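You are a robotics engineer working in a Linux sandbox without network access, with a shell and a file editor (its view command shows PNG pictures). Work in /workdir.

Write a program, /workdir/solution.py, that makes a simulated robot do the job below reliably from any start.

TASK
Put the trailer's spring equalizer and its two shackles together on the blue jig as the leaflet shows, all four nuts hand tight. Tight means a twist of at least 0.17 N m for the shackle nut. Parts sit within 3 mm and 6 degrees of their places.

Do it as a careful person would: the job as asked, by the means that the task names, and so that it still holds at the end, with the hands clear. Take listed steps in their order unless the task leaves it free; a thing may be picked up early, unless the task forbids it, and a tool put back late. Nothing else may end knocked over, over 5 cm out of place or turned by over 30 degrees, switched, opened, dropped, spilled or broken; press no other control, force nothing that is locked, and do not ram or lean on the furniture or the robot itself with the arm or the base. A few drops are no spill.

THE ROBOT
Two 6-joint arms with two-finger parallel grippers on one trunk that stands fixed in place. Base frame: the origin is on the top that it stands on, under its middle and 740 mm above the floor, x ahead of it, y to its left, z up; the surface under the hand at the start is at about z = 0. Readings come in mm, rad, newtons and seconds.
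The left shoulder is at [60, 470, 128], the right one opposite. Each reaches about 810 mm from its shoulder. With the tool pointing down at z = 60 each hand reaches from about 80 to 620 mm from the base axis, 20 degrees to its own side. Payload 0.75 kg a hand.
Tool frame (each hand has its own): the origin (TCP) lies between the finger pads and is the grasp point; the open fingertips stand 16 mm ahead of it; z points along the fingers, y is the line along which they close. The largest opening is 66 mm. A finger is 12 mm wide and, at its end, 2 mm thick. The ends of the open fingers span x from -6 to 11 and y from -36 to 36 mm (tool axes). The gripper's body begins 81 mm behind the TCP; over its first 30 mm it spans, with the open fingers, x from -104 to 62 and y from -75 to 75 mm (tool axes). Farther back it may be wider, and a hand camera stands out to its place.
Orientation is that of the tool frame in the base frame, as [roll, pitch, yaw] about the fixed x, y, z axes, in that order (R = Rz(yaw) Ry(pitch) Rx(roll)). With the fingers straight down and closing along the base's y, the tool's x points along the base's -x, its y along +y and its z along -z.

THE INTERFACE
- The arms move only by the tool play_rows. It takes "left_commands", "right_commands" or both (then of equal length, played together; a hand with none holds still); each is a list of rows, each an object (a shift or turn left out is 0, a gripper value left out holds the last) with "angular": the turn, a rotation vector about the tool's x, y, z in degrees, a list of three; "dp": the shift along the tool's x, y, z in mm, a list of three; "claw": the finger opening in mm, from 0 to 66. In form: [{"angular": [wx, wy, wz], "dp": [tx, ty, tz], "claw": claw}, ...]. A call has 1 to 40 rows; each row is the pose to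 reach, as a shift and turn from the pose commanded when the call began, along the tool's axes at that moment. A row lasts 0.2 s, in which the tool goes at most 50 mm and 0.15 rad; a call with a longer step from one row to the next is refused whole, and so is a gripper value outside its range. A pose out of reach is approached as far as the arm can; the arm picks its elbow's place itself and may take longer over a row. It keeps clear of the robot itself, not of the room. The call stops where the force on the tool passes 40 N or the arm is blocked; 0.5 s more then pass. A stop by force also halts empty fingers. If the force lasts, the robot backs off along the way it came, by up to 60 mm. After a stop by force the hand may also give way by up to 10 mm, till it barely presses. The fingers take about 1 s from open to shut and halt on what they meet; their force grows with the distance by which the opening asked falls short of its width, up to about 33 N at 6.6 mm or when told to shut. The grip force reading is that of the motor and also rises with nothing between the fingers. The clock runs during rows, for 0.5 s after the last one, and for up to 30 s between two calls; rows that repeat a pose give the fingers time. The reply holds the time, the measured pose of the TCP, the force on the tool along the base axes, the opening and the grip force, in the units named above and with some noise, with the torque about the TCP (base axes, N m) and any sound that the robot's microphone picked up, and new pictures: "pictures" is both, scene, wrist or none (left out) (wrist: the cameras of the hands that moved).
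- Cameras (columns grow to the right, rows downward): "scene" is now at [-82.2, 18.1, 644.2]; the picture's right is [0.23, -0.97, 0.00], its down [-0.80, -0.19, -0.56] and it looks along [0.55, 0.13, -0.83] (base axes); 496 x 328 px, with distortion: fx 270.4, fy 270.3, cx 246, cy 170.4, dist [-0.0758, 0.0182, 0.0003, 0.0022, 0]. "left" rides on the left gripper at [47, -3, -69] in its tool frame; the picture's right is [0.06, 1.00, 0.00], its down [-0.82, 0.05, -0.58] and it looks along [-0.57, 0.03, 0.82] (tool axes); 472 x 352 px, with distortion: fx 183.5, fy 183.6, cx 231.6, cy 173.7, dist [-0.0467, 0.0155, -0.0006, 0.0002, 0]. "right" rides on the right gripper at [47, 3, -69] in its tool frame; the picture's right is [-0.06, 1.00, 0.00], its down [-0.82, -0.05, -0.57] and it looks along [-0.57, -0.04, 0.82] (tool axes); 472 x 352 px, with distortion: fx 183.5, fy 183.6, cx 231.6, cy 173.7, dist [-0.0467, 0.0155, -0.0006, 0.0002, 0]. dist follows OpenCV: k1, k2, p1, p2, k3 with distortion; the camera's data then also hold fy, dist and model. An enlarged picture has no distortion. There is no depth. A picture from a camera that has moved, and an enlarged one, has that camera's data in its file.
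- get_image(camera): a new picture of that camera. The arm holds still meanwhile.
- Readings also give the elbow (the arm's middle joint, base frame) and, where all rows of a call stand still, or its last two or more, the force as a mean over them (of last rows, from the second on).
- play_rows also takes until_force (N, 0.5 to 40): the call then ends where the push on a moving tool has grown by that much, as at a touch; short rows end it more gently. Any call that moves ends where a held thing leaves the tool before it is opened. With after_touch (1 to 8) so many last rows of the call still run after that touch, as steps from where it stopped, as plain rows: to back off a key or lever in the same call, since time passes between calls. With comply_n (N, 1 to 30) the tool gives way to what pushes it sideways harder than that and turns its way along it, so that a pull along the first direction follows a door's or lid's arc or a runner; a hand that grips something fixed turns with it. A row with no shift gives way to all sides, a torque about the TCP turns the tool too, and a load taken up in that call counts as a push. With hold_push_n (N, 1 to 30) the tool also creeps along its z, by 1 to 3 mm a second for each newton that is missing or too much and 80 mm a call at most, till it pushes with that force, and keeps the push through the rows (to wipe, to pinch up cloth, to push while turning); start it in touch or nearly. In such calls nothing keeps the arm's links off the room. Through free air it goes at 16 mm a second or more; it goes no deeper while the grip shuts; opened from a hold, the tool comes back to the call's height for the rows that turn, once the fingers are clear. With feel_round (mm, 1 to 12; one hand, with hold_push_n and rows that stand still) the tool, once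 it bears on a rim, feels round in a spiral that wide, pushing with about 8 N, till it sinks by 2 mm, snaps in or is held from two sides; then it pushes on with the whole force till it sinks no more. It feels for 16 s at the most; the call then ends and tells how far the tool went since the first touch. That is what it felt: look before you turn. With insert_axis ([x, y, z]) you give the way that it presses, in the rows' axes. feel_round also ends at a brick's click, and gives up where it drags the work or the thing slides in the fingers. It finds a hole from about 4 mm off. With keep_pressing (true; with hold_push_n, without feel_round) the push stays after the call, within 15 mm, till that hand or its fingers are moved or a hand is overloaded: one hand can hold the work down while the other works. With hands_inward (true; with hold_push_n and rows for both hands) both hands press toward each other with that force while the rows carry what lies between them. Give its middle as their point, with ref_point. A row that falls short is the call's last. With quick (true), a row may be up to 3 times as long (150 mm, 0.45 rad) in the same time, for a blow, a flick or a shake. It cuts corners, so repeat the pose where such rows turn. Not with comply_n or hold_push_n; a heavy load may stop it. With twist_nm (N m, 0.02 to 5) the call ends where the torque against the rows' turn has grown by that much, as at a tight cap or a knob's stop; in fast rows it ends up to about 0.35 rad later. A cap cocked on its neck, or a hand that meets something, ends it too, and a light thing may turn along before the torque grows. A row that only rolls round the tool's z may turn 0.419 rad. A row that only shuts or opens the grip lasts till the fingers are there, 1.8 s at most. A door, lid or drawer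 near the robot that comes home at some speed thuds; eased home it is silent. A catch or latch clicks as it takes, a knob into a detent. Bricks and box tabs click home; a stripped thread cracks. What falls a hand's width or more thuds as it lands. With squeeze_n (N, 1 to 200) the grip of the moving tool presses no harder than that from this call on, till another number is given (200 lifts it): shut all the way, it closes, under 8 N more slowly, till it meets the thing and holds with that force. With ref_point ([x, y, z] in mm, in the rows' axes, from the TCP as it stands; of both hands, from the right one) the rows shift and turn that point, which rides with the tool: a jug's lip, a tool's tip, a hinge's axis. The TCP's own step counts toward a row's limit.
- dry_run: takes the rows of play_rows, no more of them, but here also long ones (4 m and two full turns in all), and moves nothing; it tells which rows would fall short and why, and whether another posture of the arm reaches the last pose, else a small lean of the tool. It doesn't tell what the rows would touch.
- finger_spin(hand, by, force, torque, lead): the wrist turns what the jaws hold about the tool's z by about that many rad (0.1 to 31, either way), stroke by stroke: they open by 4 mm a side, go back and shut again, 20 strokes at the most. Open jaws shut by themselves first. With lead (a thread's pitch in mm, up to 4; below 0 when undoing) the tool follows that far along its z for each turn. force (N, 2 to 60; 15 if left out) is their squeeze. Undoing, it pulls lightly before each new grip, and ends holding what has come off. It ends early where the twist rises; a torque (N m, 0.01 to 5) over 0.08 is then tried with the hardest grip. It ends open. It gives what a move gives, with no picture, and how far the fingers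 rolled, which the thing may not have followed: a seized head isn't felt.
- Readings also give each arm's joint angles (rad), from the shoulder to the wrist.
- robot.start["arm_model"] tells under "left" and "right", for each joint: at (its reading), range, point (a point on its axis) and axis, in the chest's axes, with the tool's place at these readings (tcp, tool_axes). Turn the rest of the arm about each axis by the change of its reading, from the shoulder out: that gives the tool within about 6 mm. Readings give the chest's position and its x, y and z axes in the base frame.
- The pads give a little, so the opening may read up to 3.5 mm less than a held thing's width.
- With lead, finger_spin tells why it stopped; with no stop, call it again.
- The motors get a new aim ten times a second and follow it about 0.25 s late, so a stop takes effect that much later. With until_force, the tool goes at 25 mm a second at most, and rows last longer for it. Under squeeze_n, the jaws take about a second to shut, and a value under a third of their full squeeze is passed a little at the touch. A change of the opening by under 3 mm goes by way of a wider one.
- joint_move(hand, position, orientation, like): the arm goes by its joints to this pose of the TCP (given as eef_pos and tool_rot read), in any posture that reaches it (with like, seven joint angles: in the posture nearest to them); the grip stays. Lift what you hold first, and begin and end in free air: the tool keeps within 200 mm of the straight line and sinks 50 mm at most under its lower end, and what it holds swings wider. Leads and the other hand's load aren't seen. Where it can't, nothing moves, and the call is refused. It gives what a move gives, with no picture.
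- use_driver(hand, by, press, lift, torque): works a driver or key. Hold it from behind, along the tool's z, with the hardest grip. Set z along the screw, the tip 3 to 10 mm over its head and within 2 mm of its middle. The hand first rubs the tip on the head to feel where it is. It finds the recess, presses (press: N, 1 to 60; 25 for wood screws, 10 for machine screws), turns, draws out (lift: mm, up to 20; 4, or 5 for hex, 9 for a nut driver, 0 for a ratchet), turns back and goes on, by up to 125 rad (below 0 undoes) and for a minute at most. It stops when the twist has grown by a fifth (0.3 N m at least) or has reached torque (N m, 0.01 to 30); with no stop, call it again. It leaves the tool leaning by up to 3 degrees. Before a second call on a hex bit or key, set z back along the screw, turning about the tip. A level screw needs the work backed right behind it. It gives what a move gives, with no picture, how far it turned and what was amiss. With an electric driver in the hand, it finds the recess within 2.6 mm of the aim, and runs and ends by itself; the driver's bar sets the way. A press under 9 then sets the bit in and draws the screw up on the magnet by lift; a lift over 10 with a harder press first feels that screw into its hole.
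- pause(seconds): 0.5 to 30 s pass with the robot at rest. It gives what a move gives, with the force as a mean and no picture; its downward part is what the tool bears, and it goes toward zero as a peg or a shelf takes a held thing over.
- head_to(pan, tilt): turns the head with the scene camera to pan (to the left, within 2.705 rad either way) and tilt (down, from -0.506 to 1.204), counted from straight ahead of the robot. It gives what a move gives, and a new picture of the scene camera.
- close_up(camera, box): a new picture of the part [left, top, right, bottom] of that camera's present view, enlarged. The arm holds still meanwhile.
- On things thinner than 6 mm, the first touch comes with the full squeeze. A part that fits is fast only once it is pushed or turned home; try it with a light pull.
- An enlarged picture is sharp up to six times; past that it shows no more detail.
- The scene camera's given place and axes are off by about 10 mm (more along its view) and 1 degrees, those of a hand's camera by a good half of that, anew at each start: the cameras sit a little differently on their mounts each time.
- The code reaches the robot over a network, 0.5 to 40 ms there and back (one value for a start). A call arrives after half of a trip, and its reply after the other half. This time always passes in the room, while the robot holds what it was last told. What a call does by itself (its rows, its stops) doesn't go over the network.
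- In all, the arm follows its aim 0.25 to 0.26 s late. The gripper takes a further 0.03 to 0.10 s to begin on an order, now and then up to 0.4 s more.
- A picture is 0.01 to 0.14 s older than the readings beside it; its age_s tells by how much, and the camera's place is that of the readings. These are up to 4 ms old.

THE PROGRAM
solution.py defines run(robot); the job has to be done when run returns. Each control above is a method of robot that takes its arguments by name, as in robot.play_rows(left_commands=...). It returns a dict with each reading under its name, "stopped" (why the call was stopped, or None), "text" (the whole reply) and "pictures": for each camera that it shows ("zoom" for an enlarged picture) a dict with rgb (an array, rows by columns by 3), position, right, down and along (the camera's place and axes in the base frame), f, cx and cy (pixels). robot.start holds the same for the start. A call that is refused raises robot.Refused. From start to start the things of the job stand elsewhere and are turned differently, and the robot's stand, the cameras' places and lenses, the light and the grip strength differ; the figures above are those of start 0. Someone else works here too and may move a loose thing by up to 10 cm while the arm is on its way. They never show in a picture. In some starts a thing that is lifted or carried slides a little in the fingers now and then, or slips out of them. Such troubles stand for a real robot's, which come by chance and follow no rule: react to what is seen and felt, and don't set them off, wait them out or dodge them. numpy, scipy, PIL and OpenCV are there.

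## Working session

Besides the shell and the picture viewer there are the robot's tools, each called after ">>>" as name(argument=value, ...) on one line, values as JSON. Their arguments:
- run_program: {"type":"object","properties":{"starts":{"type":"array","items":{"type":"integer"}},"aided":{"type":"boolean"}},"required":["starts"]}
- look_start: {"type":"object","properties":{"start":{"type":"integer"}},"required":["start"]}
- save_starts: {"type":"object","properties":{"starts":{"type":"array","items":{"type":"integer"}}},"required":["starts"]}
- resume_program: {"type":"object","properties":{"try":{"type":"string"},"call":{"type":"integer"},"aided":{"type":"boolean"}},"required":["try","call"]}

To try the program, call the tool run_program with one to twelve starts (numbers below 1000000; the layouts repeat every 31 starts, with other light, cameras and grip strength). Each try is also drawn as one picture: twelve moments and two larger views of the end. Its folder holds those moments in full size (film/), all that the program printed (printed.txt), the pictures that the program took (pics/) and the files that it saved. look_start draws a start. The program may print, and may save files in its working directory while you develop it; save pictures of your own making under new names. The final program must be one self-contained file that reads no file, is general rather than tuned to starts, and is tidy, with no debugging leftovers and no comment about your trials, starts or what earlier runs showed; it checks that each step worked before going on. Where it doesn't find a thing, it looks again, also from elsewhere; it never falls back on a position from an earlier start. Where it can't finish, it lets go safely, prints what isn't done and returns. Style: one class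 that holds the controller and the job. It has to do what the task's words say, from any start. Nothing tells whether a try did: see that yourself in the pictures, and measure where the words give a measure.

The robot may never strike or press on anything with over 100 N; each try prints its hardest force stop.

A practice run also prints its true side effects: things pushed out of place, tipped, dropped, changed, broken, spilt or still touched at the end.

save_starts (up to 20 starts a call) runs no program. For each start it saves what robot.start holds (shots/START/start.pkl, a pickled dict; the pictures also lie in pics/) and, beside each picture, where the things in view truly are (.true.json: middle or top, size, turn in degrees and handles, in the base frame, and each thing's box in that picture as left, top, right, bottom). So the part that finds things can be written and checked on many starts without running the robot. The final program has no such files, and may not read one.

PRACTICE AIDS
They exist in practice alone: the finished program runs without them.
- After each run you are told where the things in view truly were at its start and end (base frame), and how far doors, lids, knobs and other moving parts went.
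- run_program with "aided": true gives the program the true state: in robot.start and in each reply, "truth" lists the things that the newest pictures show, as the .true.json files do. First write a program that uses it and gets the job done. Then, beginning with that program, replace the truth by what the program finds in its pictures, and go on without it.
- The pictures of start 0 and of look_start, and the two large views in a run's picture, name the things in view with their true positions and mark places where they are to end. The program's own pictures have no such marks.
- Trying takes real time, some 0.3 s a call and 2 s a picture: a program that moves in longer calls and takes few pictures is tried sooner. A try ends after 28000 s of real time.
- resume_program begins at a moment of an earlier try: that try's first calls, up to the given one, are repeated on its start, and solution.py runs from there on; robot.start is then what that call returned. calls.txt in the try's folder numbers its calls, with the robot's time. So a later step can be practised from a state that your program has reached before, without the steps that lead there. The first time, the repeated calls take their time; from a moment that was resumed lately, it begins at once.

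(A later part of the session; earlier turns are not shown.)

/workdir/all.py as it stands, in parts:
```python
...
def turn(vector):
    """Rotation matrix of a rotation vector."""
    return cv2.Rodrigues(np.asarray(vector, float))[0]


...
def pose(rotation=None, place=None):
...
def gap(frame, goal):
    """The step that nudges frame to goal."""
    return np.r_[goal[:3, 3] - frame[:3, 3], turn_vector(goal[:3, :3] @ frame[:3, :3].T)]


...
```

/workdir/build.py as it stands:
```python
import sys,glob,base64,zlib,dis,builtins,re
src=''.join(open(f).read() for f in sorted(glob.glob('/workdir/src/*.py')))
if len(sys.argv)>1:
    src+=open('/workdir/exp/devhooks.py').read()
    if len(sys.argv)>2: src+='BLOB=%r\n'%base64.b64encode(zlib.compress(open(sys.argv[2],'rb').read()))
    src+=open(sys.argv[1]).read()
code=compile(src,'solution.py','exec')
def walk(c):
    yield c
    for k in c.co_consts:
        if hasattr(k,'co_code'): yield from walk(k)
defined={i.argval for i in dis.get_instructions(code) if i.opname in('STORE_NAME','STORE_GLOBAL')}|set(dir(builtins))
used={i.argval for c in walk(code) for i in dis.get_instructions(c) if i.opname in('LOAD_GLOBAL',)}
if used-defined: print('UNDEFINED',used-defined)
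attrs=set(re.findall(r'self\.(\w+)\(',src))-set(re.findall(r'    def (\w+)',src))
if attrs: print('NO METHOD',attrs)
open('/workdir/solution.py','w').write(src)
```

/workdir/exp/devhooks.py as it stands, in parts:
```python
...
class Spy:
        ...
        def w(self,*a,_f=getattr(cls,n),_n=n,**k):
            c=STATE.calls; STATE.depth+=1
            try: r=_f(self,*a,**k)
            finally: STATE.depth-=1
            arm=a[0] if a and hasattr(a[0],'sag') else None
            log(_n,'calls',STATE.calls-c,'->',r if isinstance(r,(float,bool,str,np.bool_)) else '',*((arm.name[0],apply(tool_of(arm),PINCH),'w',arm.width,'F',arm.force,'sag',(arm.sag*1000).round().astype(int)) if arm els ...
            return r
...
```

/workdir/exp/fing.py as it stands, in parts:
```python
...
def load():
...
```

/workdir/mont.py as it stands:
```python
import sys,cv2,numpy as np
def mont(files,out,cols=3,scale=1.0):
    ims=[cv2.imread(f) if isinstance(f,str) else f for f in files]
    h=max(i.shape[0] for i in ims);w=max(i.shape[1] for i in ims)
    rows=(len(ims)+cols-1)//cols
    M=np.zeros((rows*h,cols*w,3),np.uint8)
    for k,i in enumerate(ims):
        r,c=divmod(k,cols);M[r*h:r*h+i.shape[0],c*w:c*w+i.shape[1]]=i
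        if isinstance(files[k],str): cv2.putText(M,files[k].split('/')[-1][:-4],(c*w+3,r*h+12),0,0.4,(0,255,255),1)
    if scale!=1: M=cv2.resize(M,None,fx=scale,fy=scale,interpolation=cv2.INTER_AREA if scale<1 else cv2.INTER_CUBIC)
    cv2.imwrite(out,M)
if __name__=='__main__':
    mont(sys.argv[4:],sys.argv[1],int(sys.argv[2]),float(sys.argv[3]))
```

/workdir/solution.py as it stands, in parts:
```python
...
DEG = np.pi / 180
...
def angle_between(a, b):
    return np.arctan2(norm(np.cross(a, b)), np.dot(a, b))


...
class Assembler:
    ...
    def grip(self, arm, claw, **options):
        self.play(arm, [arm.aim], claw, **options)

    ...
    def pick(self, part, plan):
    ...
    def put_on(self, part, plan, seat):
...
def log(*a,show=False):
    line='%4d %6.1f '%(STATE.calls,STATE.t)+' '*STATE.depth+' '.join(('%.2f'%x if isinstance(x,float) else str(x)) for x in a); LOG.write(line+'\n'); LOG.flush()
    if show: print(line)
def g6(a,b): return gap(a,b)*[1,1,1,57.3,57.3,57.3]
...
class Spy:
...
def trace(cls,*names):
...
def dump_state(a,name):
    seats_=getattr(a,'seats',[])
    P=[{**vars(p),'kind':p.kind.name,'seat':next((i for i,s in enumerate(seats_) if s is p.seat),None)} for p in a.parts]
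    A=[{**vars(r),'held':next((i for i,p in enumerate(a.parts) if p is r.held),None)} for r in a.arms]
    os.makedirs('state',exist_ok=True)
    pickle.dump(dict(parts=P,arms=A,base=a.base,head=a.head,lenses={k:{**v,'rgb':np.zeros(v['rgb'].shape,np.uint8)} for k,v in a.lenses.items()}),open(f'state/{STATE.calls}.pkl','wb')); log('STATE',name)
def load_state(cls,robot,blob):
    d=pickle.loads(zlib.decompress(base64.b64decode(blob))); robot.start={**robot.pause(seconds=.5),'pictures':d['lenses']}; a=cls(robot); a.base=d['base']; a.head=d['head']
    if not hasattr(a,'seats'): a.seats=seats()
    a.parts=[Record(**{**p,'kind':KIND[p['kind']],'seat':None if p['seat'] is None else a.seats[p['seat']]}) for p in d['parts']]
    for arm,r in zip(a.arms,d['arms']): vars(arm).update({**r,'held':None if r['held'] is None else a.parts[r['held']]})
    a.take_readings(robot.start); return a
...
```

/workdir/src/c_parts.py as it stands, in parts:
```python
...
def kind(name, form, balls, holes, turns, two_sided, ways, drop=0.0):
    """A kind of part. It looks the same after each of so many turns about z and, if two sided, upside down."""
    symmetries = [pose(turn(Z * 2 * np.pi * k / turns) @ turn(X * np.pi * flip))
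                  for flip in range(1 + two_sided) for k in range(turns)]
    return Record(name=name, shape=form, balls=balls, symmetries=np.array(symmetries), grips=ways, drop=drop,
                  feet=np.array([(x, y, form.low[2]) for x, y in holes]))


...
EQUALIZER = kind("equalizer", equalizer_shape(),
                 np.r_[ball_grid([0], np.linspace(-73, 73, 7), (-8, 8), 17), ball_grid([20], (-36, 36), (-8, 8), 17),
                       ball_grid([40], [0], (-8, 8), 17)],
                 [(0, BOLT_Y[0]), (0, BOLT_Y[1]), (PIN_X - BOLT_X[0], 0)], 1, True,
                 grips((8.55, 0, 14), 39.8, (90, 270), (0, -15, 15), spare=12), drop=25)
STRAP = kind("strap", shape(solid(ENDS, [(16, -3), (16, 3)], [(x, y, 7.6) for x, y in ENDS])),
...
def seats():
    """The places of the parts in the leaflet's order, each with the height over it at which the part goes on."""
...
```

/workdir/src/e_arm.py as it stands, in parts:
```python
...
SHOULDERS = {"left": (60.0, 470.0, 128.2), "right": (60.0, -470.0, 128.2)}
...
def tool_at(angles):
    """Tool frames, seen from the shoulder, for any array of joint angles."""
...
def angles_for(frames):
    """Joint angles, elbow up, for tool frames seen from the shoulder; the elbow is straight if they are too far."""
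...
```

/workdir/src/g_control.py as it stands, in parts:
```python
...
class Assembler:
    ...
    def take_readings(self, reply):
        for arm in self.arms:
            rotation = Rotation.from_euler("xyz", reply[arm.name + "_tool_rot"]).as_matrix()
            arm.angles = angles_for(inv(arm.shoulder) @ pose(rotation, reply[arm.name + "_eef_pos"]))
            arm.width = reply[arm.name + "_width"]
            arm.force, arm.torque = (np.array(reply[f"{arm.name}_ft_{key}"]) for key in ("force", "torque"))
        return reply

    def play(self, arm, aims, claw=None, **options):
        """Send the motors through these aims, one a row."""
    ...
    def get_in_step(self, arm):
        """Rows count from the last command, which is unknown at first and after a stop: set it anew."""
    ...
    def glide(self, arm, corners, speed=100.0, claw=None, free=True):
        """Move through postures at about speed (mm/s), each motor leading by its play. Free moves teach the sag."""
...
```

View /workdir/pics/a.png

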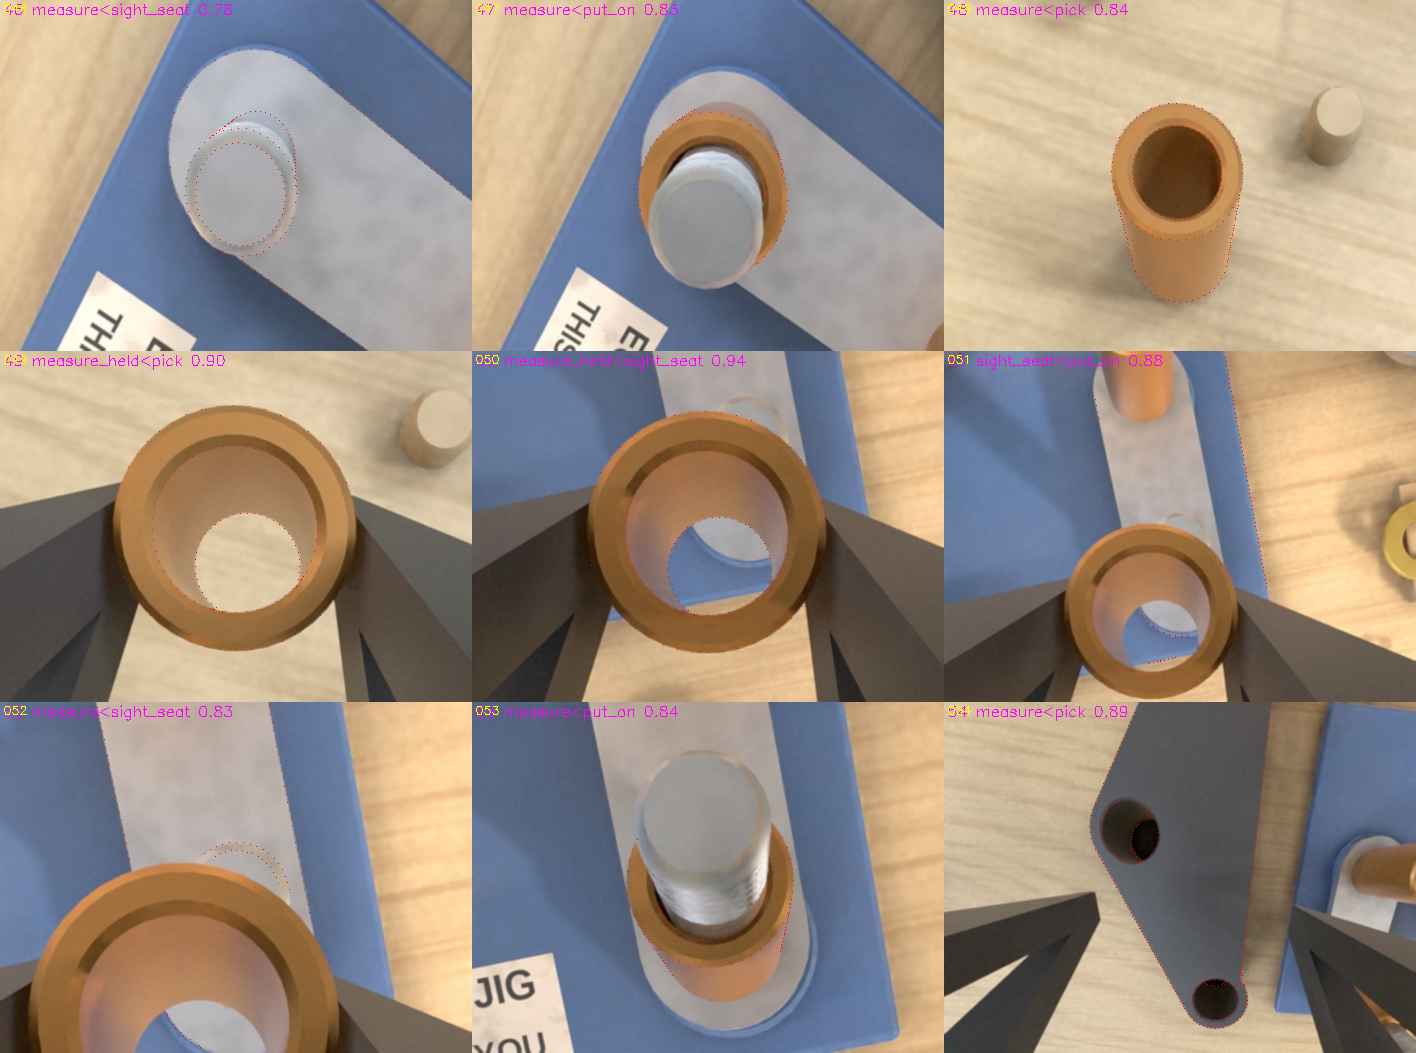

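```bash
cd /workdir
sed -i 's/grips((8.55, 0, 14), 39.8, (90, 270), (0, -15, 15), spare=12), drop=25/grips((10, 0, 15), 43, (90, 270), (0, -15, 15), spare=9), drop=25/' src/c_parts.py
sed -n 225,231p runs/012_start7/calls.txt | cut -c1-120
cat > exp/t2.py <<'E'
trace(Assembler,'settle','lower','straight','travel','grip','calibrate','release')
def run(robot):
    robot=Spy(robot); a=load_state(Assembler,robot,BLOB); J=np.array([405,15,0])
    EQUALIZER.grips=[g for g in EQUALIZER.grips if g.cost==0]
    try:
        for seat in a.seats[7:14]:
            dump_state(a,seat.kind.name)
            plans=[(a.plan(p,seat.frame,seat.entry),p) for p in a.parts if p.kind is seat.kind and not p.seat and p.tilt<3]
            plans=[x for x in plans if x[0]]
            if not plans: log('no plan',seat.kind.name,show=True); continue
            plan,part=min(plans,key=lambda x:x[0].cost)
            log('PLAN',part.kind.name,plan.arm.name,part.frame[:3,3],'tilt',angle_between(plan.grip.frame[:3,2],-Z)/DEG,plan.cost)
            a.pick(part,plan); dump_state(a,'held'); a.put_on(part,plan,seat)
            tr=[t for t in STATE.last['truth'] if part.kind.name in t['name']]; t=min(tr,key=lambda t:norm(t['centre']-J-seat.frame[:3,3])) if tr else None
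            log('DONE',part.kind.name,g6(seat.frame,part.frame),t and (t['centre']-J,t['yaw'],t['tilt']),show=True)
        dump_state(a,'end')
    except Exception: log(traceback.format_exc()[-300:],show=True)
    pickle.dump(robot.replies,open('replies.pkl','wb'))
E
python3 build.py exp/t2.py runs/012_start7/state/227.pkl
```

```text
225 403.9 s play_rows
226 405.0 s play_rows
227 405.0 s close_up
228 409.6 s play_rows
229 409.6 s close_up
230 411.6 s play_rows
231 412.7 s play_rows
```

>>> resume_program(try="012_start7", call=227, aided=true)

```text
start 7: the program ran to its end; ended at 661 s after 151 calls; force stops 0; side effects: none; picture: runs/013_start7/film.png
truly, at the start (base frame, mm): black equalizer middle [421.0, 182.0, 31.0], turned 1.0 degrees; two bolt shackle link middle [382.0, 389.0, 51.0], turned 36.0 degrees; shackle strap middle [460.0, -160.0, 22.0], turned -90.0 degrees; two bolt shackle link middle [216.0, 38.0, 51.0], turned 20.0 degrees; shackle strap middle [460.0, -225.0, 22.0], turned -90.0 degrees; bronze bushing middle [419.0, 279.0, 31.0], turned -140.0 degrees; bronze bushing middle [148.0, 271.0, 22.0], turned -14.0 degrees; bronze bushing middle [449.0, 399.0, 31.0], turned -79.0 degrees; bronze bushing middle [77.0, 102.0, 22.0], turned -86.0 degrees; bronze bushing middle [303.0, 309.0, 31.0], turned 11.0 degrees; shackle washer middle [350.0, -150.0, 19.0], turned -90.0 degrees; shackle washer middle [350.0, -205.0, 19.0], turned -90.0 degrees; shackle washer middle [350.0, -260.0, 19.0], turned -90.0 degrees; shackle washer middle [350.0, -315.0, 19.0], turned -90.0 degrees; shackle nut middle [172.0, -121.0, 6.0], turned 170.0 degrees; shackle nut middle [142.0, -202.0, 6.0], turned 7.0 degrees
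truly, at the end (base frame, mm): black equalizer middle [421.0, 182.0, 31.0], turned 1.0 degrees; two bolt shackle link middle [382.0, 89.0, 61.0], turned -89.0 degrees; shackle strap middle [382.0, -56.0, 81.0], turned -90.0 degrees; two bolt shackle link middle [382.0, -57.0, 61.0], turned -90.0 degrees; shackle strap middle [382.0, 89.0, 81.0], turned -89.0 degrees; bronze bushing middle [348.0, 89.0, 56.0], turned -135.0 degrees; bronze bushing middle [455.0, 16.0, 56.0], turned 15.0 degrees; bronze bushing middle [414.0, 90.0, 56.0], turned -121.0 degrees; bronze bushing middle [348.0, -57.0, 56.0], turned 165.0 degrees; shackle washer middle [350.0, -150.0, 19.0], turned -90.0 degrees; shackle washer middle [348.0, -56.0, 86.0], turned -105.0 degrees; shackle washer middle [349.0, 89.0, 86.0], turned 63.0 degrees; shackle washer middle [414.0, -56.0, 86.0], turned -134.0 degrees; shackle nut middle [172.0, -121.0, 6.0], turned 170.0 degrees; shackle nut middle [142.0, -202.0, 6.0], turned 7.0 degrees; shackle nut middle [285.0, -13.0, 15.0], turned 152.0 degrees
   1  406.0 no plan equalizer
  31  460.6 DONE strap [-0.1  1.6  0.1  0.1 -0.1  0.8] (array([-23.0,  75.0,  81.0]), -89.0, 0)
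  65  520.6 DONE strap [ 0.1  1.5  0.2  0.1 -0.1  0.0] (array([-23.0, -72.0,  81.0]), -90.0, 0)
  65  520.6 no plan washer
  95  568.3 DONE washer [-0.1  1.2  0.5 -0.2 -0.1  0.1] (array([  9.0, -72.0,  86.0]), -134.0, 0)
 123  613.7 DONE washer [-0.1  0.8 -0.5  0.0 -0.2  0.7] (array([-56.0,  74.0,  86.0]), 63.0, 0)
 151  660.7 DONE washer [-0.1  1.8 -1.7 -0.3  0.3  0.2] (array([-57.0, -71.0,  86.0]), -105.0, 0)
```

```bash
cd /workdir; sed -i '/EQUALIZER.grips=/d; s/a.seats\[7:14\]/a.seats[7:8]/' exp/t2.py; python3 build.py exp/t2.py runs/012_start7/state/227.pkl; R=runs/013_start7; grep -E 'settle|grip|PLAN|held' $R/log.txt | cut -c1-130 | head -40; python3 mont.py pics/a.png 3 1 $(ls $R/fit/*.png | sed -n '2p;5,6p;13,14p;16,19p')
```

```text
   1  406.0 PLAN strap right [  55.0 -240.0   22.0] tilt 45.00 6.91
   5  421.2 settle calls 0 -> 0.62 r [  54.5 -241.2   36.5] w 54.00 F [ 0.6  1.6  4.2] sag [-2 12  9  2  0 -1]
   9  426.9 settle calls 3 -> 0.51 r [  54.0 -240.6   22.4] w 54.00 F [ 0.4 -2.7  0.4] sag [-2 14  7  4  1 -2]
  11  428.9 grip calls 1 ->  r [  54.3 -240.0   22.8] w 30.70 F [-0.4  1.4  0.7] sag [-2 14  7  4  1 -2]
  13  431.4 fit#1 measure_held<pick 0.91 231 [-1.0  0.1  0.4 -0.3  0.0 -0.2] cpu 0.03
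  13  431.4 STATE held
  16  442.4 fit#2 measure_held<sight_seat 0.85 237 [ 0.0  0.0  0.0 -0.1 -0.1 -0.0] cpu 0.03
  25  453.6 settle calls 6 -> 0.23 r [-22.9  74.1 114.1] w 30.70 F [  3.6  12.2   2.4] sag [  1  20  21   5   0   4]
  31  460.6 PLAN strap right [  55.0 -175.0   22.0] tilt 0.00 1.67
  35  473.9 settle calls 0 -> 0.76 r [  53.9 -174.6   34.6] w 53.60 F [ 4.7  3.0  3.9] sag [  1  21   9   2   1   1]
  39  479.3 settle calls 3 -> 0.73 r [  55.5 -174.9   21.7] w 53.60 F [-0.6  0.6 -0.8] sag [ 1 17 10  0 -2  0]
  41  481.3 grip calls 1 ->  r [  55.6 -174.7   21.8] w 30.70 F [-5.5 -3.5 -0.4] sag [ 1 17 10  0 -2  0]
  43  483.0 fit#7 measure_held<pick 0.84 241 [ 0.8 -0.0 -0.1  0.2  0.2 -0.1] cpu 0.03
  43  483.0 STATE held
  46  495.5 fit#8 measure_held<sight_seat 0.84 237 [-0.0 -0.0 -0.0  0.3 -0.0  0.0] cpu 0.04
  56  512.0 settle calls 7 -> 0.60 r [-21.7 -71.5 108.5] w 30.70 F [-1.3 -2.8 -2.9] sag [ 0 20 13 -1 -2  0]
  65  520.6 PLAN washer right [ -55.0 -330.0   19.0] tilt 15.00 7.82
  68  529.8 settle calls 0 -> 0.73 r [ -55.3 -329.3   31.0] w 50.70 F [ 1.2 -0.1  6.7] sag [ 1 11  7 -3  2  2]
  72  535.3 settle calls 3 -> 0.29 r [ -54.7 -329.9   18.6] w 50.70 F [-5.8 -2.1 -3.7] sag [ 1 11  9 -2  2  0]
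  74  536.7 grip calls 1 ->  r [ -54.5 -329.8   18.9] w 27.80 F [-5.3 -2.2  0.2] sag [ 1 11  9 -2  2  0]
  76  539.0 fit#13 measure_held<pick 0.77 127 [ 0.4 -0.0  0.7  0.2 -0.1 -0.0] cpu 0.05
  76  539.0 STATE held
  78  546.9 fit#14 measure_held<sight_seat 0.75 126 [-0.1  0.0  0.2  0.2 -0.1 -0.0] cpu 0.03
  88  561.2 settle calls 7 -> 0.62 r [  9.5 -72.0 110.9] w 27.80 F [ 1.0  2.5  1.5] sag [  1  15  11   1   0   0]
  95  568.3 PLAN washer right [ -55.0 -275.0   19.0] tilt 30.00 8.57
  98  575.2 settle calls 0 -> 0.46 r [ -55.5 -276.0   29.0] w 50.70 F [ 1.5  2.1  4.4] sag [-3 13 12  1 -3 -4]
 100  577.7 settle calls 1 -> 0.23 r [ -55.8 -275.7   16.0] w 50.70 F [-1.9 -1.2  1.0] sag [-3 12 12  0 -3 -1]
 102  579.1 grip calls 1 ->  r [ -55.4 -275.5   16.8] w 27.80 F [-8.6 -7.3 -0.2] sag [-3 12 12  0 -3 -1]
 104  581.0 fit#19 measure_held<pick 0.74 122 [-0.1 -0.1 -1.2 -0.6  7.6 -0.1] cpu 0.05
 104  581.0 STATE held
 107  593.2 fit#20 measure_held<sight_seat 0.80 126 [ 0.1 -0.0 -0.3 -0.6 -1.1 -0.1] cpu 0.04
 117  607.2 settle calls 7 -> 0.58 r [-56.2  73.9 108.7] w 27.80 F [  4.7  15.3   4.9] sag [ 1 16 19  1 -6  2]
 123  613.7 PLAN washer right [ -55.0 -220.0   19.0] tilt 0.00 7.39
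 126  624.2 settle calls 0 -> 0.82 r [ -55.6 -219.6   30.6] w 50.70 F [ 1.9  1.2  4.3] sag [ 0 12 11  2 -3 -1]
 127  625.3 settle calls 0 -> 0.49 r [ -55.2 -220.6   17.5] w 50.70 F [ 1.4  1.1  5.7] sag [ 0 13 13  2 -4 -1]
 129  627.3 grip calls 1 ->  r [ -54.7 -220.9   17.5] w 27.80 F [-1.6 -1.5 -1.1] sag [ 0 13 13  2 -4 -1]
 131  629.2 fit#25 measure_held<pick 0.71 129 [ 0.0 -0.0 -0.4  0.1  0.5 -0.0] cpu 0.04
 131  629.2 STATE held
 133  637.9 fit#26 measure_held<sight_seat 0.75 125 [ 0.2  0.0 -0.5  0.3  0.5 -0.0] cpu 0.05
 143  652.8 settle calls 7 -> 0.91 r [-56.2 -72.5 109.9] w 27.80 F [ 2.2  2.5  2.0] sag [ 2 16  9 -2 -4  2]
```

>>> resume_program(try="012_start7", call=227, aided=true)

```text
start 7: the program ran to its end; ended at 442 s after 20 calls; force stops 1, the hardest at 40 N; side effects: eq rocker is still touched; eq rocker does not stay where it was left; picture: runs/014_start7/film.png
truly, at the start (base frame, mm): black equalizer middle [421.0, 182.0, 31.0], turned 1.0 degrees; two bolt shackle link middle [382.0, 389.0, 51.0], turned 36.0 degrees; shackle strap middle [460.0, -160.0, 22.0], turned -90.0 degrees; two bolt shackle link middle [216.0, 38.0, 51.0], turned 20.0 degrees; shackle strap middle [460.0, -225.0, 22.0], turned -90.0 degrees; bronze bushing middle [419.0, 279.0, 31.0], turned -140.0 degrees; bronze bushing middle [148.0, 271.0, 22.0], turned -14.0 degrees; bronze bushing middle [449.0, 399.0, 31.0], turned -79.0 degrees; bronze bushing middle [77.0, 102.0, 22.0], turned -86.0 degrees; bronze bushing middle [303.0, 309.0, 31.0], turned 11.0 degrees; shackle washer middle [350.0, -150.0, 19.0], turned -90.0 degrees; shackle washer middle [350.0, -205.0, 19.0], turned -90.0 degrees; shackle washer middle [350.0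, -260.0, 19.0], turned -90.0 degrees; shackle washer middle [350.0, -315.0, 19.0], turned -90.0 degrees; shackle nut middle [172.0, -121.0, 6.0], turned 170.0 degrees; shackle nut middle [142.0, -202.0, 6.0], turned 7.0 degrees
truly, at the end (base frame, mm): black equalizer middle [434.0, 21.0, 122.0], turned -90.0 degrees; two bolt shackle link middle [382.0, 89.0, 61.0], turned -89.0 degrees; shackle strap middle [460.0, -160.0, 22.0], turned -90.0 degrees; two bolt shackle link middle [382.0, -57.0, 61.0], turned -90.0 degrees; shackle strap middle [460.0, -225.0, 22.0], turned -90.0 degrees; bronze bushing middle [348.0, 89.0, 56.0], turned -134.0 degrees; bronze bushing middle [455.0, 16.0, 56.0], turned 15.0 degrees; bronze bushing middle [414.0, 89.0, 56.0], turned -120.0 degrees; bronze bushing middle [415.0, -57.0, 56.0], turned -63.0 degrees; bronze bushing middle [348.0, -57.0, 56.0], turned 165.0 degrees; shackle washer middle [350.0, -150.0, 19.0], turned -90.0 degrees; shackle washer middle [350.0, -205.0, 19.0], turned -90.0 degrees; shackle washer middle [350.0, -260.0, 19.0], turned -90.0 degrees; shackle washer middle [350.0, -315.0, 19.0], turned -90.0 degrees; shackle nut middle [172.0, -121.0, 6.0], turned 170.0 degrees; shackle nut middle [142.0, -202.0, 6.0], turned 7.0 degrees
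  20  442.1 9, in play
    raise Setback(f"the {arm.name} arm stopped: {reply['stopped'] or 'out of reach'}")
<run_path>.Setback: the left arm stopped: stopped in row 4 (left hand): the force on the tool passed its limit at 40 N (the readings are from after the stop); the commanded pose is now the measured one
```

View /workdir/pics/a.png

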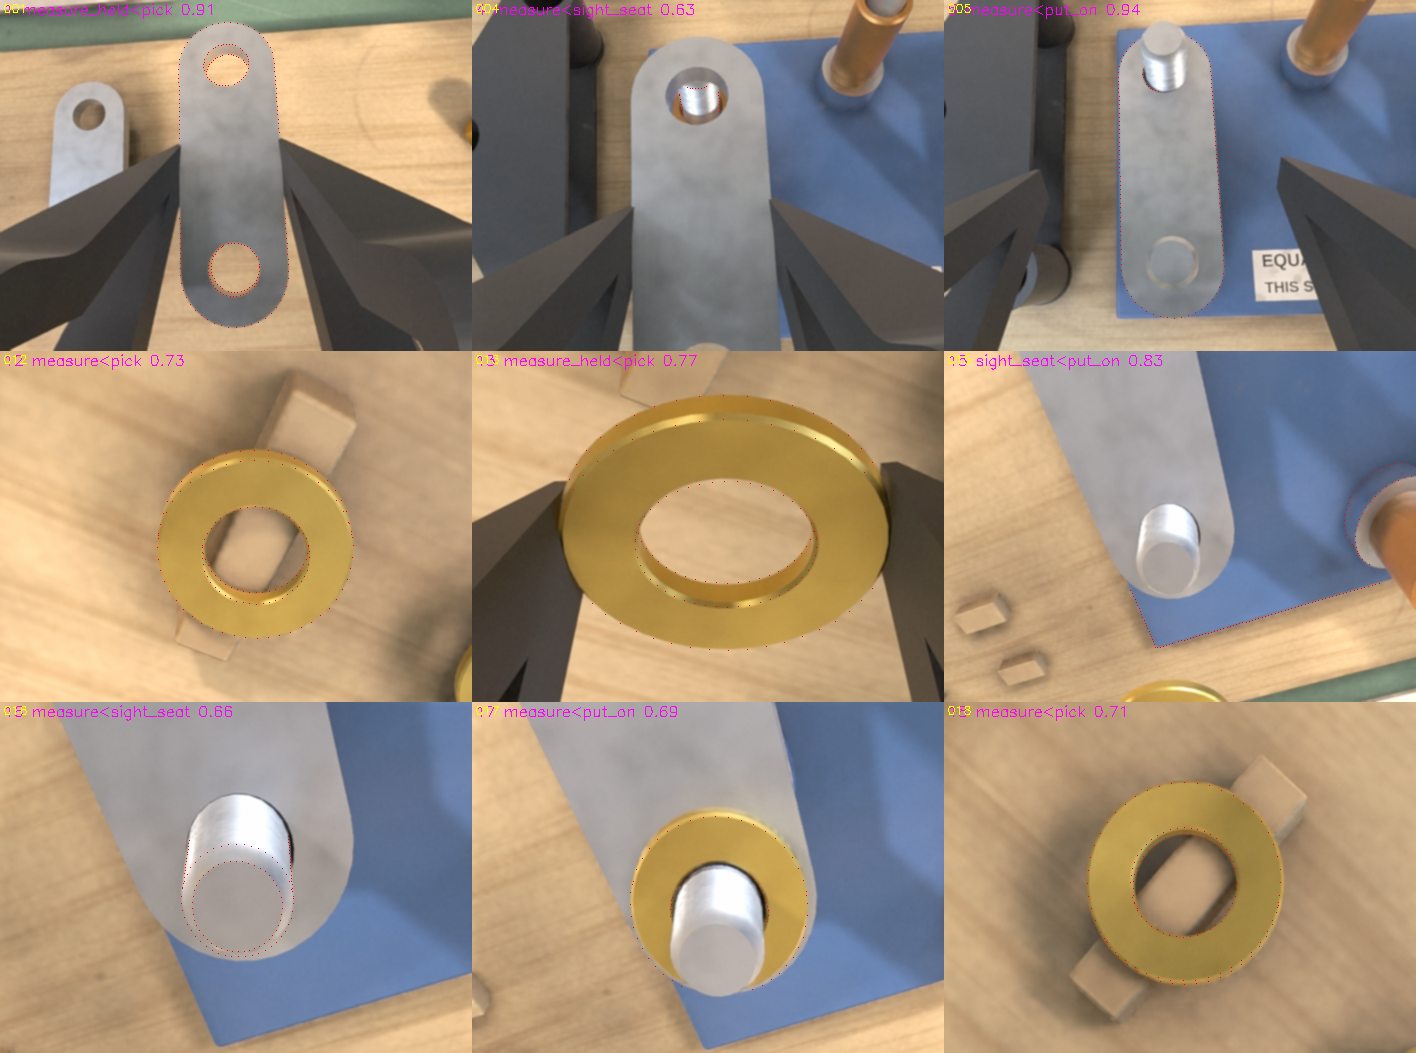

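```bash
cd /workdir; R=runs/014_start7; cut -c1-170 $R/log.txt | head -30; python3 mont.py pics/a.png 3 1 $R/fit/*.png $(ls $R/film/* | tail -2); cat > exp/calls.py <<'E'
import sys
from dev import *
np.set_printoptions(precision=2,suppress=True,linewidth=200,sign=' ',floatmode='fixed')
L=pickle.load(open(sys.argv[1]+'/replies.pkl','rb')); h=sys.argv[2]; a,b=int(sys.argv[3]),int(sys.argv[4])
for i,(n,k,r) in enumerate(L,1):
    if a<=i<=b and 'time' in r:
        T=pose(Rotation.from_euler('xyz',r[h+'_tool_rot']).as_matrix(),np.array(r[h+'_eef_pos'])-SHOULDERS[h]); q=angles_for(T)
        Jm=np.array([gap(tool_at(q),tool_at(q+1e-5*e))/1e-5 for e in np.eye(6)])*[.001,.001,.001,1,1,1]
        print(i,n[:6],len(k.get(h+'_commands',[])),r[h+'_eef_pos'],'q',(q*1000).round().astype(int),'F',r[h+'_ft_force'],'tau',Jm@np.r_[r[h+'_ft_force'],r[h+'_ft_torque']],r[h+'_width'],r[h+'_grip_force'])
E
./py exp/calls.py $R left 8 20
```

```text
   1  406.0 STATE equalizer
   1  406.0 PLAN equalizer left [  16.3  147.0   31.0] tilt 15.00 4.07
   2  410.8 travel calls 1 ->  l [-10.6 156.8  85.8] w 65.90 F [ 1.0 -2.9  5.1] sag [ 1 15  5 -4  2  2]
   3  410.8 fit#0 measure<pick 0.91 305 [ 0.4 -0.1 -0.5 -0.2 -0.1 -0.2] cpu 0.08
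   4  412.8 settle calls 0 -> 0.25 l [  16.1  157.4   64.8] w 52.20 F [ 1.6 -3.3  5.4] sag [ 0 16  2 -4  5  0]
   5  414.0 straight calls 1 ->  l [  17.1  157.3   47.6] w 52.20 F [-0.4 -0.8  7.2] sag [ 0 12  7 -1  0  0]
   8  418.5 settle calls 3 -> 1.11 l [  17.5  156.9   46.9] w 52.20 F [ 0.5 -1.4  4.8] sag [ 0  7  7  3  0  7]
  10  420.6 grip calls 1 ->  l [  17.8  156.8   47.0] w 42.90 F [-5.2  6.4  2.6] sag [ 0  7  7  3  0  7]
  12  422.5 fit#1 measure_held<pick 0.87 231 [-1.5  0.4  0.8  0.2 -0.2 -0.6] cpu 0.07
  12  422.5 STATE held
  14  435.1 travel calls 2 ->  l [  21.7   23.6  153.6] w 42.90 F [-16.7  18.1 -13.7] sag [-2 32  7  2  2  2]
  15  435.1 fit#2 measure_held<sight_seat 0.89 231 [-0.0  0.1 -0.0 -0.4 -0.1 -0.0] cpu 0.06
  16  435.1 fit#3 sight_seat<put_on 0.90 171 [-0.5 -0.2 -0.9  0.1 -0.1  0.1] cpu 0.09
  20  442.1    ! play_rows stopped in row 4 (left hand): the force on the tool passed its limit at 40 N (the readings are from after the stop); the commanded pose is now 
  20  442.1 9, in play
    raise Setback(f"the {arm.name} arm stopped: {reply['stopped'] or 'out of reach'}")
<run_path>.Setback: the left arm stopped: stopped in row 4 (left hand): the force on the tool passed its limit at 40 N (the readings are from after the stop); the command

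8 play_r 5 [412.5, 167.1, 58.0] q [-790  339 1725  246  872 2199] F [0.5, -1.4, 4.8] tau [-0.32 -1.77 -1.38  0.31  0.10  0.14] 52.2 0.2
9 play_r 1 [412.7, 167.0, 58.1] q [-791  339 1724  250  872 2188] F [-4.4, 5.9, 1.7] tau [ 0.63 -0.66  1.52  0.04  0.97  0.02] 42.9 32.7
10 play_r 1 [412.7, 167.0, 58.1] q [-791  339 1724  250  872 2188] F [-5.2, 6.4, 2.6] tau [ 0.58 -1.05  1.52 -0.02  1.07 -0.01] 42.9 32.8
11 play_r 7 [409.9, 168.0, 76.3] q [-791  329 1665  222  985 2214] F [1.6, -1.7, -15.4] tau [-0.16  6.60  3.62 -0.46 -0.37 -0.02] 42.9 32.3
13 play_r 40 [367.7, 127.4, 193.9] q [ -802   219  1415   -89  1319 -1322] F [-10.8, 12.4, -12.2] tau [ 0.14  4.21  7.31  0.48  3.35  0.03] 42.9 32.3
14 play_r 16 [425.4, 40.8, 164.3] q [ -805   627   873  -172  1443 -2374] F [-16.7, 18.1, -13.7] tau [-0.48  6.45  8.49  0.61  4.98  0.02] 42.9 32.4
17 play_r 7 [423.3, 16.4, 159.2] q [ -839   660   841  -168  1387 -2405] F [-9.3, 11.4, -7.2] tau [-0.12  4.11  5.40  0.34  3.59 -0.03] 42.9 32.2
18 play_r 5 [423.4, 16.8, 152.1] q [ -838   674   836  -168  1394 -2403] F [3.6, -3.0, -4.5] tau [ 0.46  3.12  1.15  0.33 -0.29  0.02] 42.9 32.2
19 play_r 8 [423.6, 17.0, 151.7] q [ -837   672   842  -170  1389 -2404] F [-8.7, 10.4, -12.5] tau [-0.10  6.61  6.37  0.36  2.88 -0.03] 42.9 32.1
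20 play_r 8 [422.9, 20.1, 148.9] q [ -836   674   845  -164  1401 -2393] F [-12.1, 14.5, -9.8] tau [-0.15  4.93  6.36  0.34  3.76  0.01] 42.9 32.1
```

View /workdir/pics/a.png

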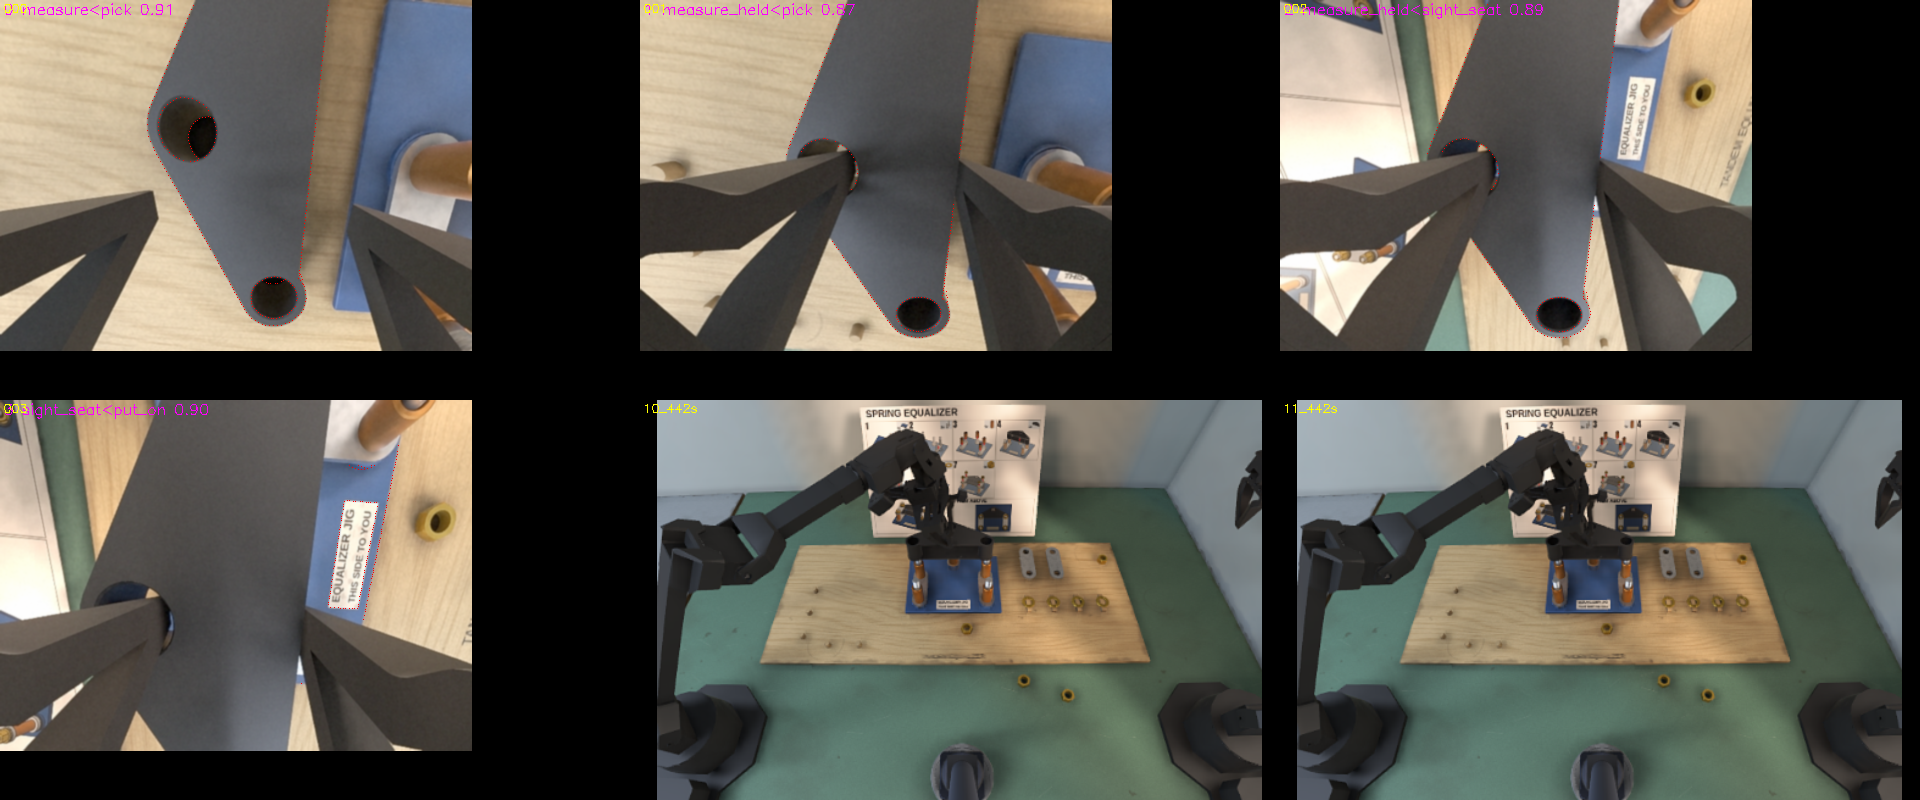

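```bash
cd /workdir; cat > exp/aims.py <<'E'
import sys
from dev import *
np.set_printoptions(precision=1,suppress=True,linewidth=200,sign=' ',floatmode='fixed')
def series(d,h):
    L=pickle.load(open(d+'/replies.pkl','rb')); out=[]; C=None
    f=sorted(glob.glob(d+'/state/1.pkl'))
    if f: C=tool_at([a for a in pickle.load(open(f[0],'rb'))['arms'] if a['name']==h][0]['aim'])
    for i,(n,k,r) in enumerate(L,1):
        if 'time' not in r: continue
        q=angles_for(pose(Rotation.from_euler('xyz',r[h+'_tool_rot']).as_matrix(),np.array(r[h+'_eef_pos'])-SHOULDERS[h])); U=None
        if n=='joint_move' and k['hand']==h: C=pose(Rotation.from_euler('xyz',k['orientation']).as_matrix(),np.array(k['position'])-SHOULDERS[h]); U=angles_for(C)[None]
        if h+'_commands' in k and C is not None:
            Ts=np.array([C@pose(turn(np.array(w['angular'])*DEG),w['dp']) for w in k[h+'_commands']]); C=Ts[-1]; U=angles_for(Ts)
            if r['stopped']: C=U=None
        out.append(Record(i=i,q=q,U=U,t=r['time'],r=r,k=k))
    return out
def f(a): return ' '.join('%5.1f'%x for x in a*1000)
if __name__=='__main__':
    S=series(sys.argv[1],sys.argv[2])
    for a,b in zip(map(int,sys.argv[3::2]),map(int,sys.argv[4::2])):
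        T=[s for s in S if a<=s.i<=b and s.U is not None]; q0=T[-1].q
        for s in T: print(s.i,'%2d'%len(s.U),'u0',f((s.U[-5 if len(s.U)>4 else 0]-q0)[:3]),'| u',f(s.U[-1]-q0),'| q',f(s.q-q0),'| q-u',f((s.q-s.U[-1])[3:]))
        print()
E
./py exp/aims.py runs/013_start7 right 136 143 110 117 49 56 81 88
```

```text
136 18 u0   4.1 -55.0  -8.0 | u   5.5 -10.5   1.5  -2.6  -7.9   1.5 | q   4.3  -6.9   9.7  -1.9  -9.3   2.5 | q-u   0.7  -1.4   1.1
137  5 u0   2.5  -4.4 -20.8 | u   2.5 -16.4 -12.8  -6.5  -3.3  -4.3 | q   3.6  -0.1  -2.2  -5.6  -8.8  -4.7 | q-u   0.9  -5.5  -0.4
138  5 u0   1.9 -11.4   0.8 | u   1.9 -16.4  -7.2  -5.6  -1.9  -2.7 | q   3.4   0.8   5.6  -5.2  -1.9  -2.7 | q-u   0.4   0.0   0.0
139  5 u0   1.6 -10.5  -7.2 | u   1.6 -15.5  -7.2  -5.0  -7.2  -2.3 | q   2.8  -0.5   6.0  -5.6  -5.9  -3.2 | q-u  -0.6   1.3  -0.9
140  5 u0   1.1 -11.8  -6.8 | u   1.1 -16.8  -6.8  -3.2  -9.5  -1.5 | q   2.4  -0.3   5.3  -5.6  -8.2   0.4 | q-u  -2.4   1.3   1.9
141  5 u0   0.7 -11.6  -7.4 | u   0.7 -16.6  -7.4  -0.9  -9.5  -3.0 | q   1.0   0.3   8.9  -2.1 -19.3  -3.6 | q-u  -1.2  -9.8  -0.6
142  5 u0  -0.7 -11.0 -17.4 | u  -0.7 -16.0  -9.4   2.2  -1.0  -2.0 | q   0.8  -0.1  -0.7   1.1  -5.5  -0.4 | q-u  -1.1  -4.6   1.6
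143  5 u0  -0.9 -11.5  -9.4 | u  -0.9 -16.5  -9.4   2.6   3.0  -2.9 | q   0.0   0.0   0.0   0.0   0.0   0.0 | q-u  -2.6  -3.0   2.9

110  7 u0   1.9 -29.9 -23.5 | u  -4.4  -4.4 -28.5  -3.3   2.6  -3.4 | q  -0.7  -1.3  -4.7  -4.9  -3.0   4.3 | q-u  -1.7  -5.7   7.7
111  5 u0  -1.4  -1.1 -20.5 | u  -1.4 -13.1 -20.5   2.5   9.2  -2.1 | q  -0.4   4.6 -13.8   1.9  11.9   1.0 | q-u  -0.6   2.8   3.1
112  5 u0  -1.0  -8.1 -12.5 | u  -1.0 -13.1 -20.5   0.2   3.8  -1.8 | q  -0.4   5.5 -14.0   3.2   7.7  -2.7 | q-u   3.1   3.9  -0.9
113  8 u0  -1.0  -3.6  -3.3 | u  -1.0 -15.6 -11.3  -2.7   1.0   0.7 | q  -0.7   9.3  -7.0  -0.3   3.4   0.3 | q-u   2.4   2.4  -0.3
114  8 u0  -1.3  -9.8 -11.3 | u  -1.3 -21.8 -11.3  -2.4   2.4   1.4 | q  -0.5  -0.1  -1.7  -4.8   3.2   4.4 | q-u  -2.4   0.8   3.0
115  5 u0  -1.1 -16.8  -6.0 | u  -1.1 -21.8  -6.0  -0.7  -0.7  -0.4 | q  -0.4  -2.4  24.2  -2.3 -13.9   5.4 | q-u  -1.6 -13.2   5.8
116  5 u0  -1.0  -7.6 -17.1 | u  -1.0 -19.6  -9.1  -0.3  10.4  -2.8 | q  -0.7  -1.9   5.1   1.0   7.8  -0.4 | q-u   1.3  -2.6   2.3
117  5 u0  -1.3  -3.8 -26.9 | u  -1.3 -15.8 -18.9  -0.8   7.4  -1.6 | q   0.0   0.0   0.0   0.0   0.0   0.0 | q-u   0.8  -7.4   1.6

49 19 u0   1.2 -59.9 -16.8 | u   2.6 -16.0  -7.4  -2.2   6.1   6.0 | q  -0.4 -12.8   5.7  -0.7   3.0   2.5 | q-u   1.5  -3.1  -3.5
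50  5 u0  -0.4  -7.5 -32.3 | u  -0.4 -19.5 -24.3   3.4  10.4   1.6 | q  -0.2  -0.8 -18.8   1.7  12.2   2.5 | q-u  -1.7   1.8   0.9
51  8 u0  -0.1 -11.1  -0.7 | u  -0.1 -23.1  -8.7   3.7   6.1   1.4 | q  -0.1  -5.5   5.7   2.4   6.5   0.8 | q-u  -1.3   0.4  -0.5
52  5 u0  -0.0 -18.1 -25.6 | u  -0.0 -23.1 -17.6   3.4   5.2   2.2 | q  -0.6  -5.7  -7.9   3.5   3.8   0.9 | q-u   0.1  -1.5  -1.3
53  5 u0  -0.6  -7.3 -17.6 | u  -0.6 -19.3 -17.6   4.0  10.8   2.4 | q   0.0  -1.6  -8.4   4.8  13.5   1.7 | q-u   0.8   2.7  -0.7
54  5 u0   0.1 -14.3  -4.9 | u   0.1 -19.3 -12.9   1.7   3.8   3.0 | q  -0.5  -0.9   0.2   0.3   3.5   2.5 | q-u  -1.3  -0.3  -0.5
55  8 u0  -0.4 -12.0 -12.9 | u  -0.4 -24.0 -12.9   3.9   1.4   2.2 | q  -0.6 -10.3   0.4   6.2  -0.3   3.8 | q-u   2.3  -1.7   1.5
56  5 u0  -0.5  -8.1 -12.7 | u  -0.5 -20.1 -12.7   2.4   2.4   0.9 | q   0.0   0.0   0.0   0.0   0.0   0.0 | q-u  -2.4  -2.4  -0.9

81 15 u0   0.1 -55.0  -8.5 | u   2.6 -11.7   0.4  -2.6  -5.3   7.0 | q   0.7  -8.8   9.7  -1.1  -8.6   6.8 | q-u   1.5  -3.3  -0.2
82  5 u0  -0.4  -3.4 -26.5 | u  -0.4 -15.4 -18.5   0.2   2.3   0.4 | q   0.1  -0.6  -8.3   3.7   1.1   0.1 | q-u   3.5  -1.2  -0.4
83  5 u0  -1.1 -10.4  -3.4 | u  -1.1 -15.4 -11.4  -0.6   0.8   0.9 | q   0.2  -0.9  -0.8  -0.1   1.9   0.8 | q-u   0.5   1.1  -0.1
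84  5 u0  -0.9 -10.7 -11.4 | u  -0.9 -15.7 -11.4  -0.2  -1.5   1.0 | q   0.5   0.1  -1.8   1.4  -2.8   0.7 | q-u   1.7  -1.3  -0.3
85  5 u0  -0.7  -9.7 -12.4 | u  -0.7 -14.7 -12.4  -1.2   0.3   1.1 | q   0.6   0.3  -1.9  -1.8  -3.2   3.3 | q-u  -0.6  -3.5   2.2
86  5 u0  -0.5  -9.5 -12.5 | u  -0.5 -14.5 -12.5  -0.3   2.1  -0.4 | q  -0.1   0.6  -1.3   4.8  -0.5  -3.0 | q-u   5.1  -2.6  -2.6
87  5 u0  -1.2  -9.2 -11.9 | u  -1.2 -14.2 -11.9  -1.5   1.4   1.9 | q  -0.2  -1.2   1.3  -0.7  -1.6   2.8 | q-u   0.8  -3.0   0.9
88  5 u0  -1.3 -11.0  -9.3 | u  -1.3 -16.0  -9.3   0.2  -1.1   0.8 | q   0.0   0.0   0.0   0.0   0.0   0.0 | q-u  -0.2   1.1  -0.8
```

```bash
cd /workdir; cat > exp/t3.py <<'E'
def run(robot):
    robot=Spy(robot); a=Assembler(robot); arm=a.arms[1]
    q0=np.array([0.3,0.6,0.85,0.0,1.5,0.]); a.glide(arm,[q0],200); a.get_in_step(arm); u0=arm.aim.copy()
    def jm(u):
        fr=arm.shoulder@tool_at(u); a.take_readings(robot.joint_move(hand='right',position=fr[:3,3].tolist(),orientation=Rotation.from_matrix(fr[:3,:3]).as_euler('xyz').tolist())); arm.aim=u
    d=np.array([12,0,-25,14,14,14])/1000
    def test(name,f,n=8):
        t=STATE.t; Q=[]
        for i in range(n): f(i); Q.append((arm.angles-u0)*1000)
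        Q=np.array(Q); print('%-9s'%name,'sd',Q.std(0),'mean',Q.mean(0),'t %.1f'%((STATE.t-t)/n))
    test('zero',lambda i:robot and a.take_readings(robot.play_rows(right_commands=[{}])))
    test('tiny',lambda i:a.play(arm,[u0+1e-5*(i%2)]))
    test('small',lambda i:a.play(arm,[u0+[0,.002*(i%2),0,0,0,0]]))
    test('back',lambda i:a.play(arm,[u0+d,u0+d,u0]))
    test('backhold',lambda i:a.play(arm,[u0+d,u0+d,u0,u0,u0]))
    test('backslow',lambda i:a.play(arm,[u0+d,u0+d,u0+d*.4,u0+d*.15,u0+d*.05,u0]))
    test('backzero',lambda i:(a.play(arm,[u0+d,u0+d,u0]),a.take_readings(robot.play_rows(right_commands=[{}]))))
    test('backjm',lambda i:(a.play(arm,[u0+d]),jm(u0)))
    test('jmjm',lambda i:(jm(u0+d),jm(u0)))
    Q=[]
    for i in range(14): jm(u0-np.array([1,0,0,1,1,1])*.001*i); Q.append((arm.angles-u0)*1000)
    print(np.array(Q).T)
    pickle.dump(robot.replies,open('replies.pkl','wb'))
E
python3 build.py exp/t3.py
```

```text
(no output)
```

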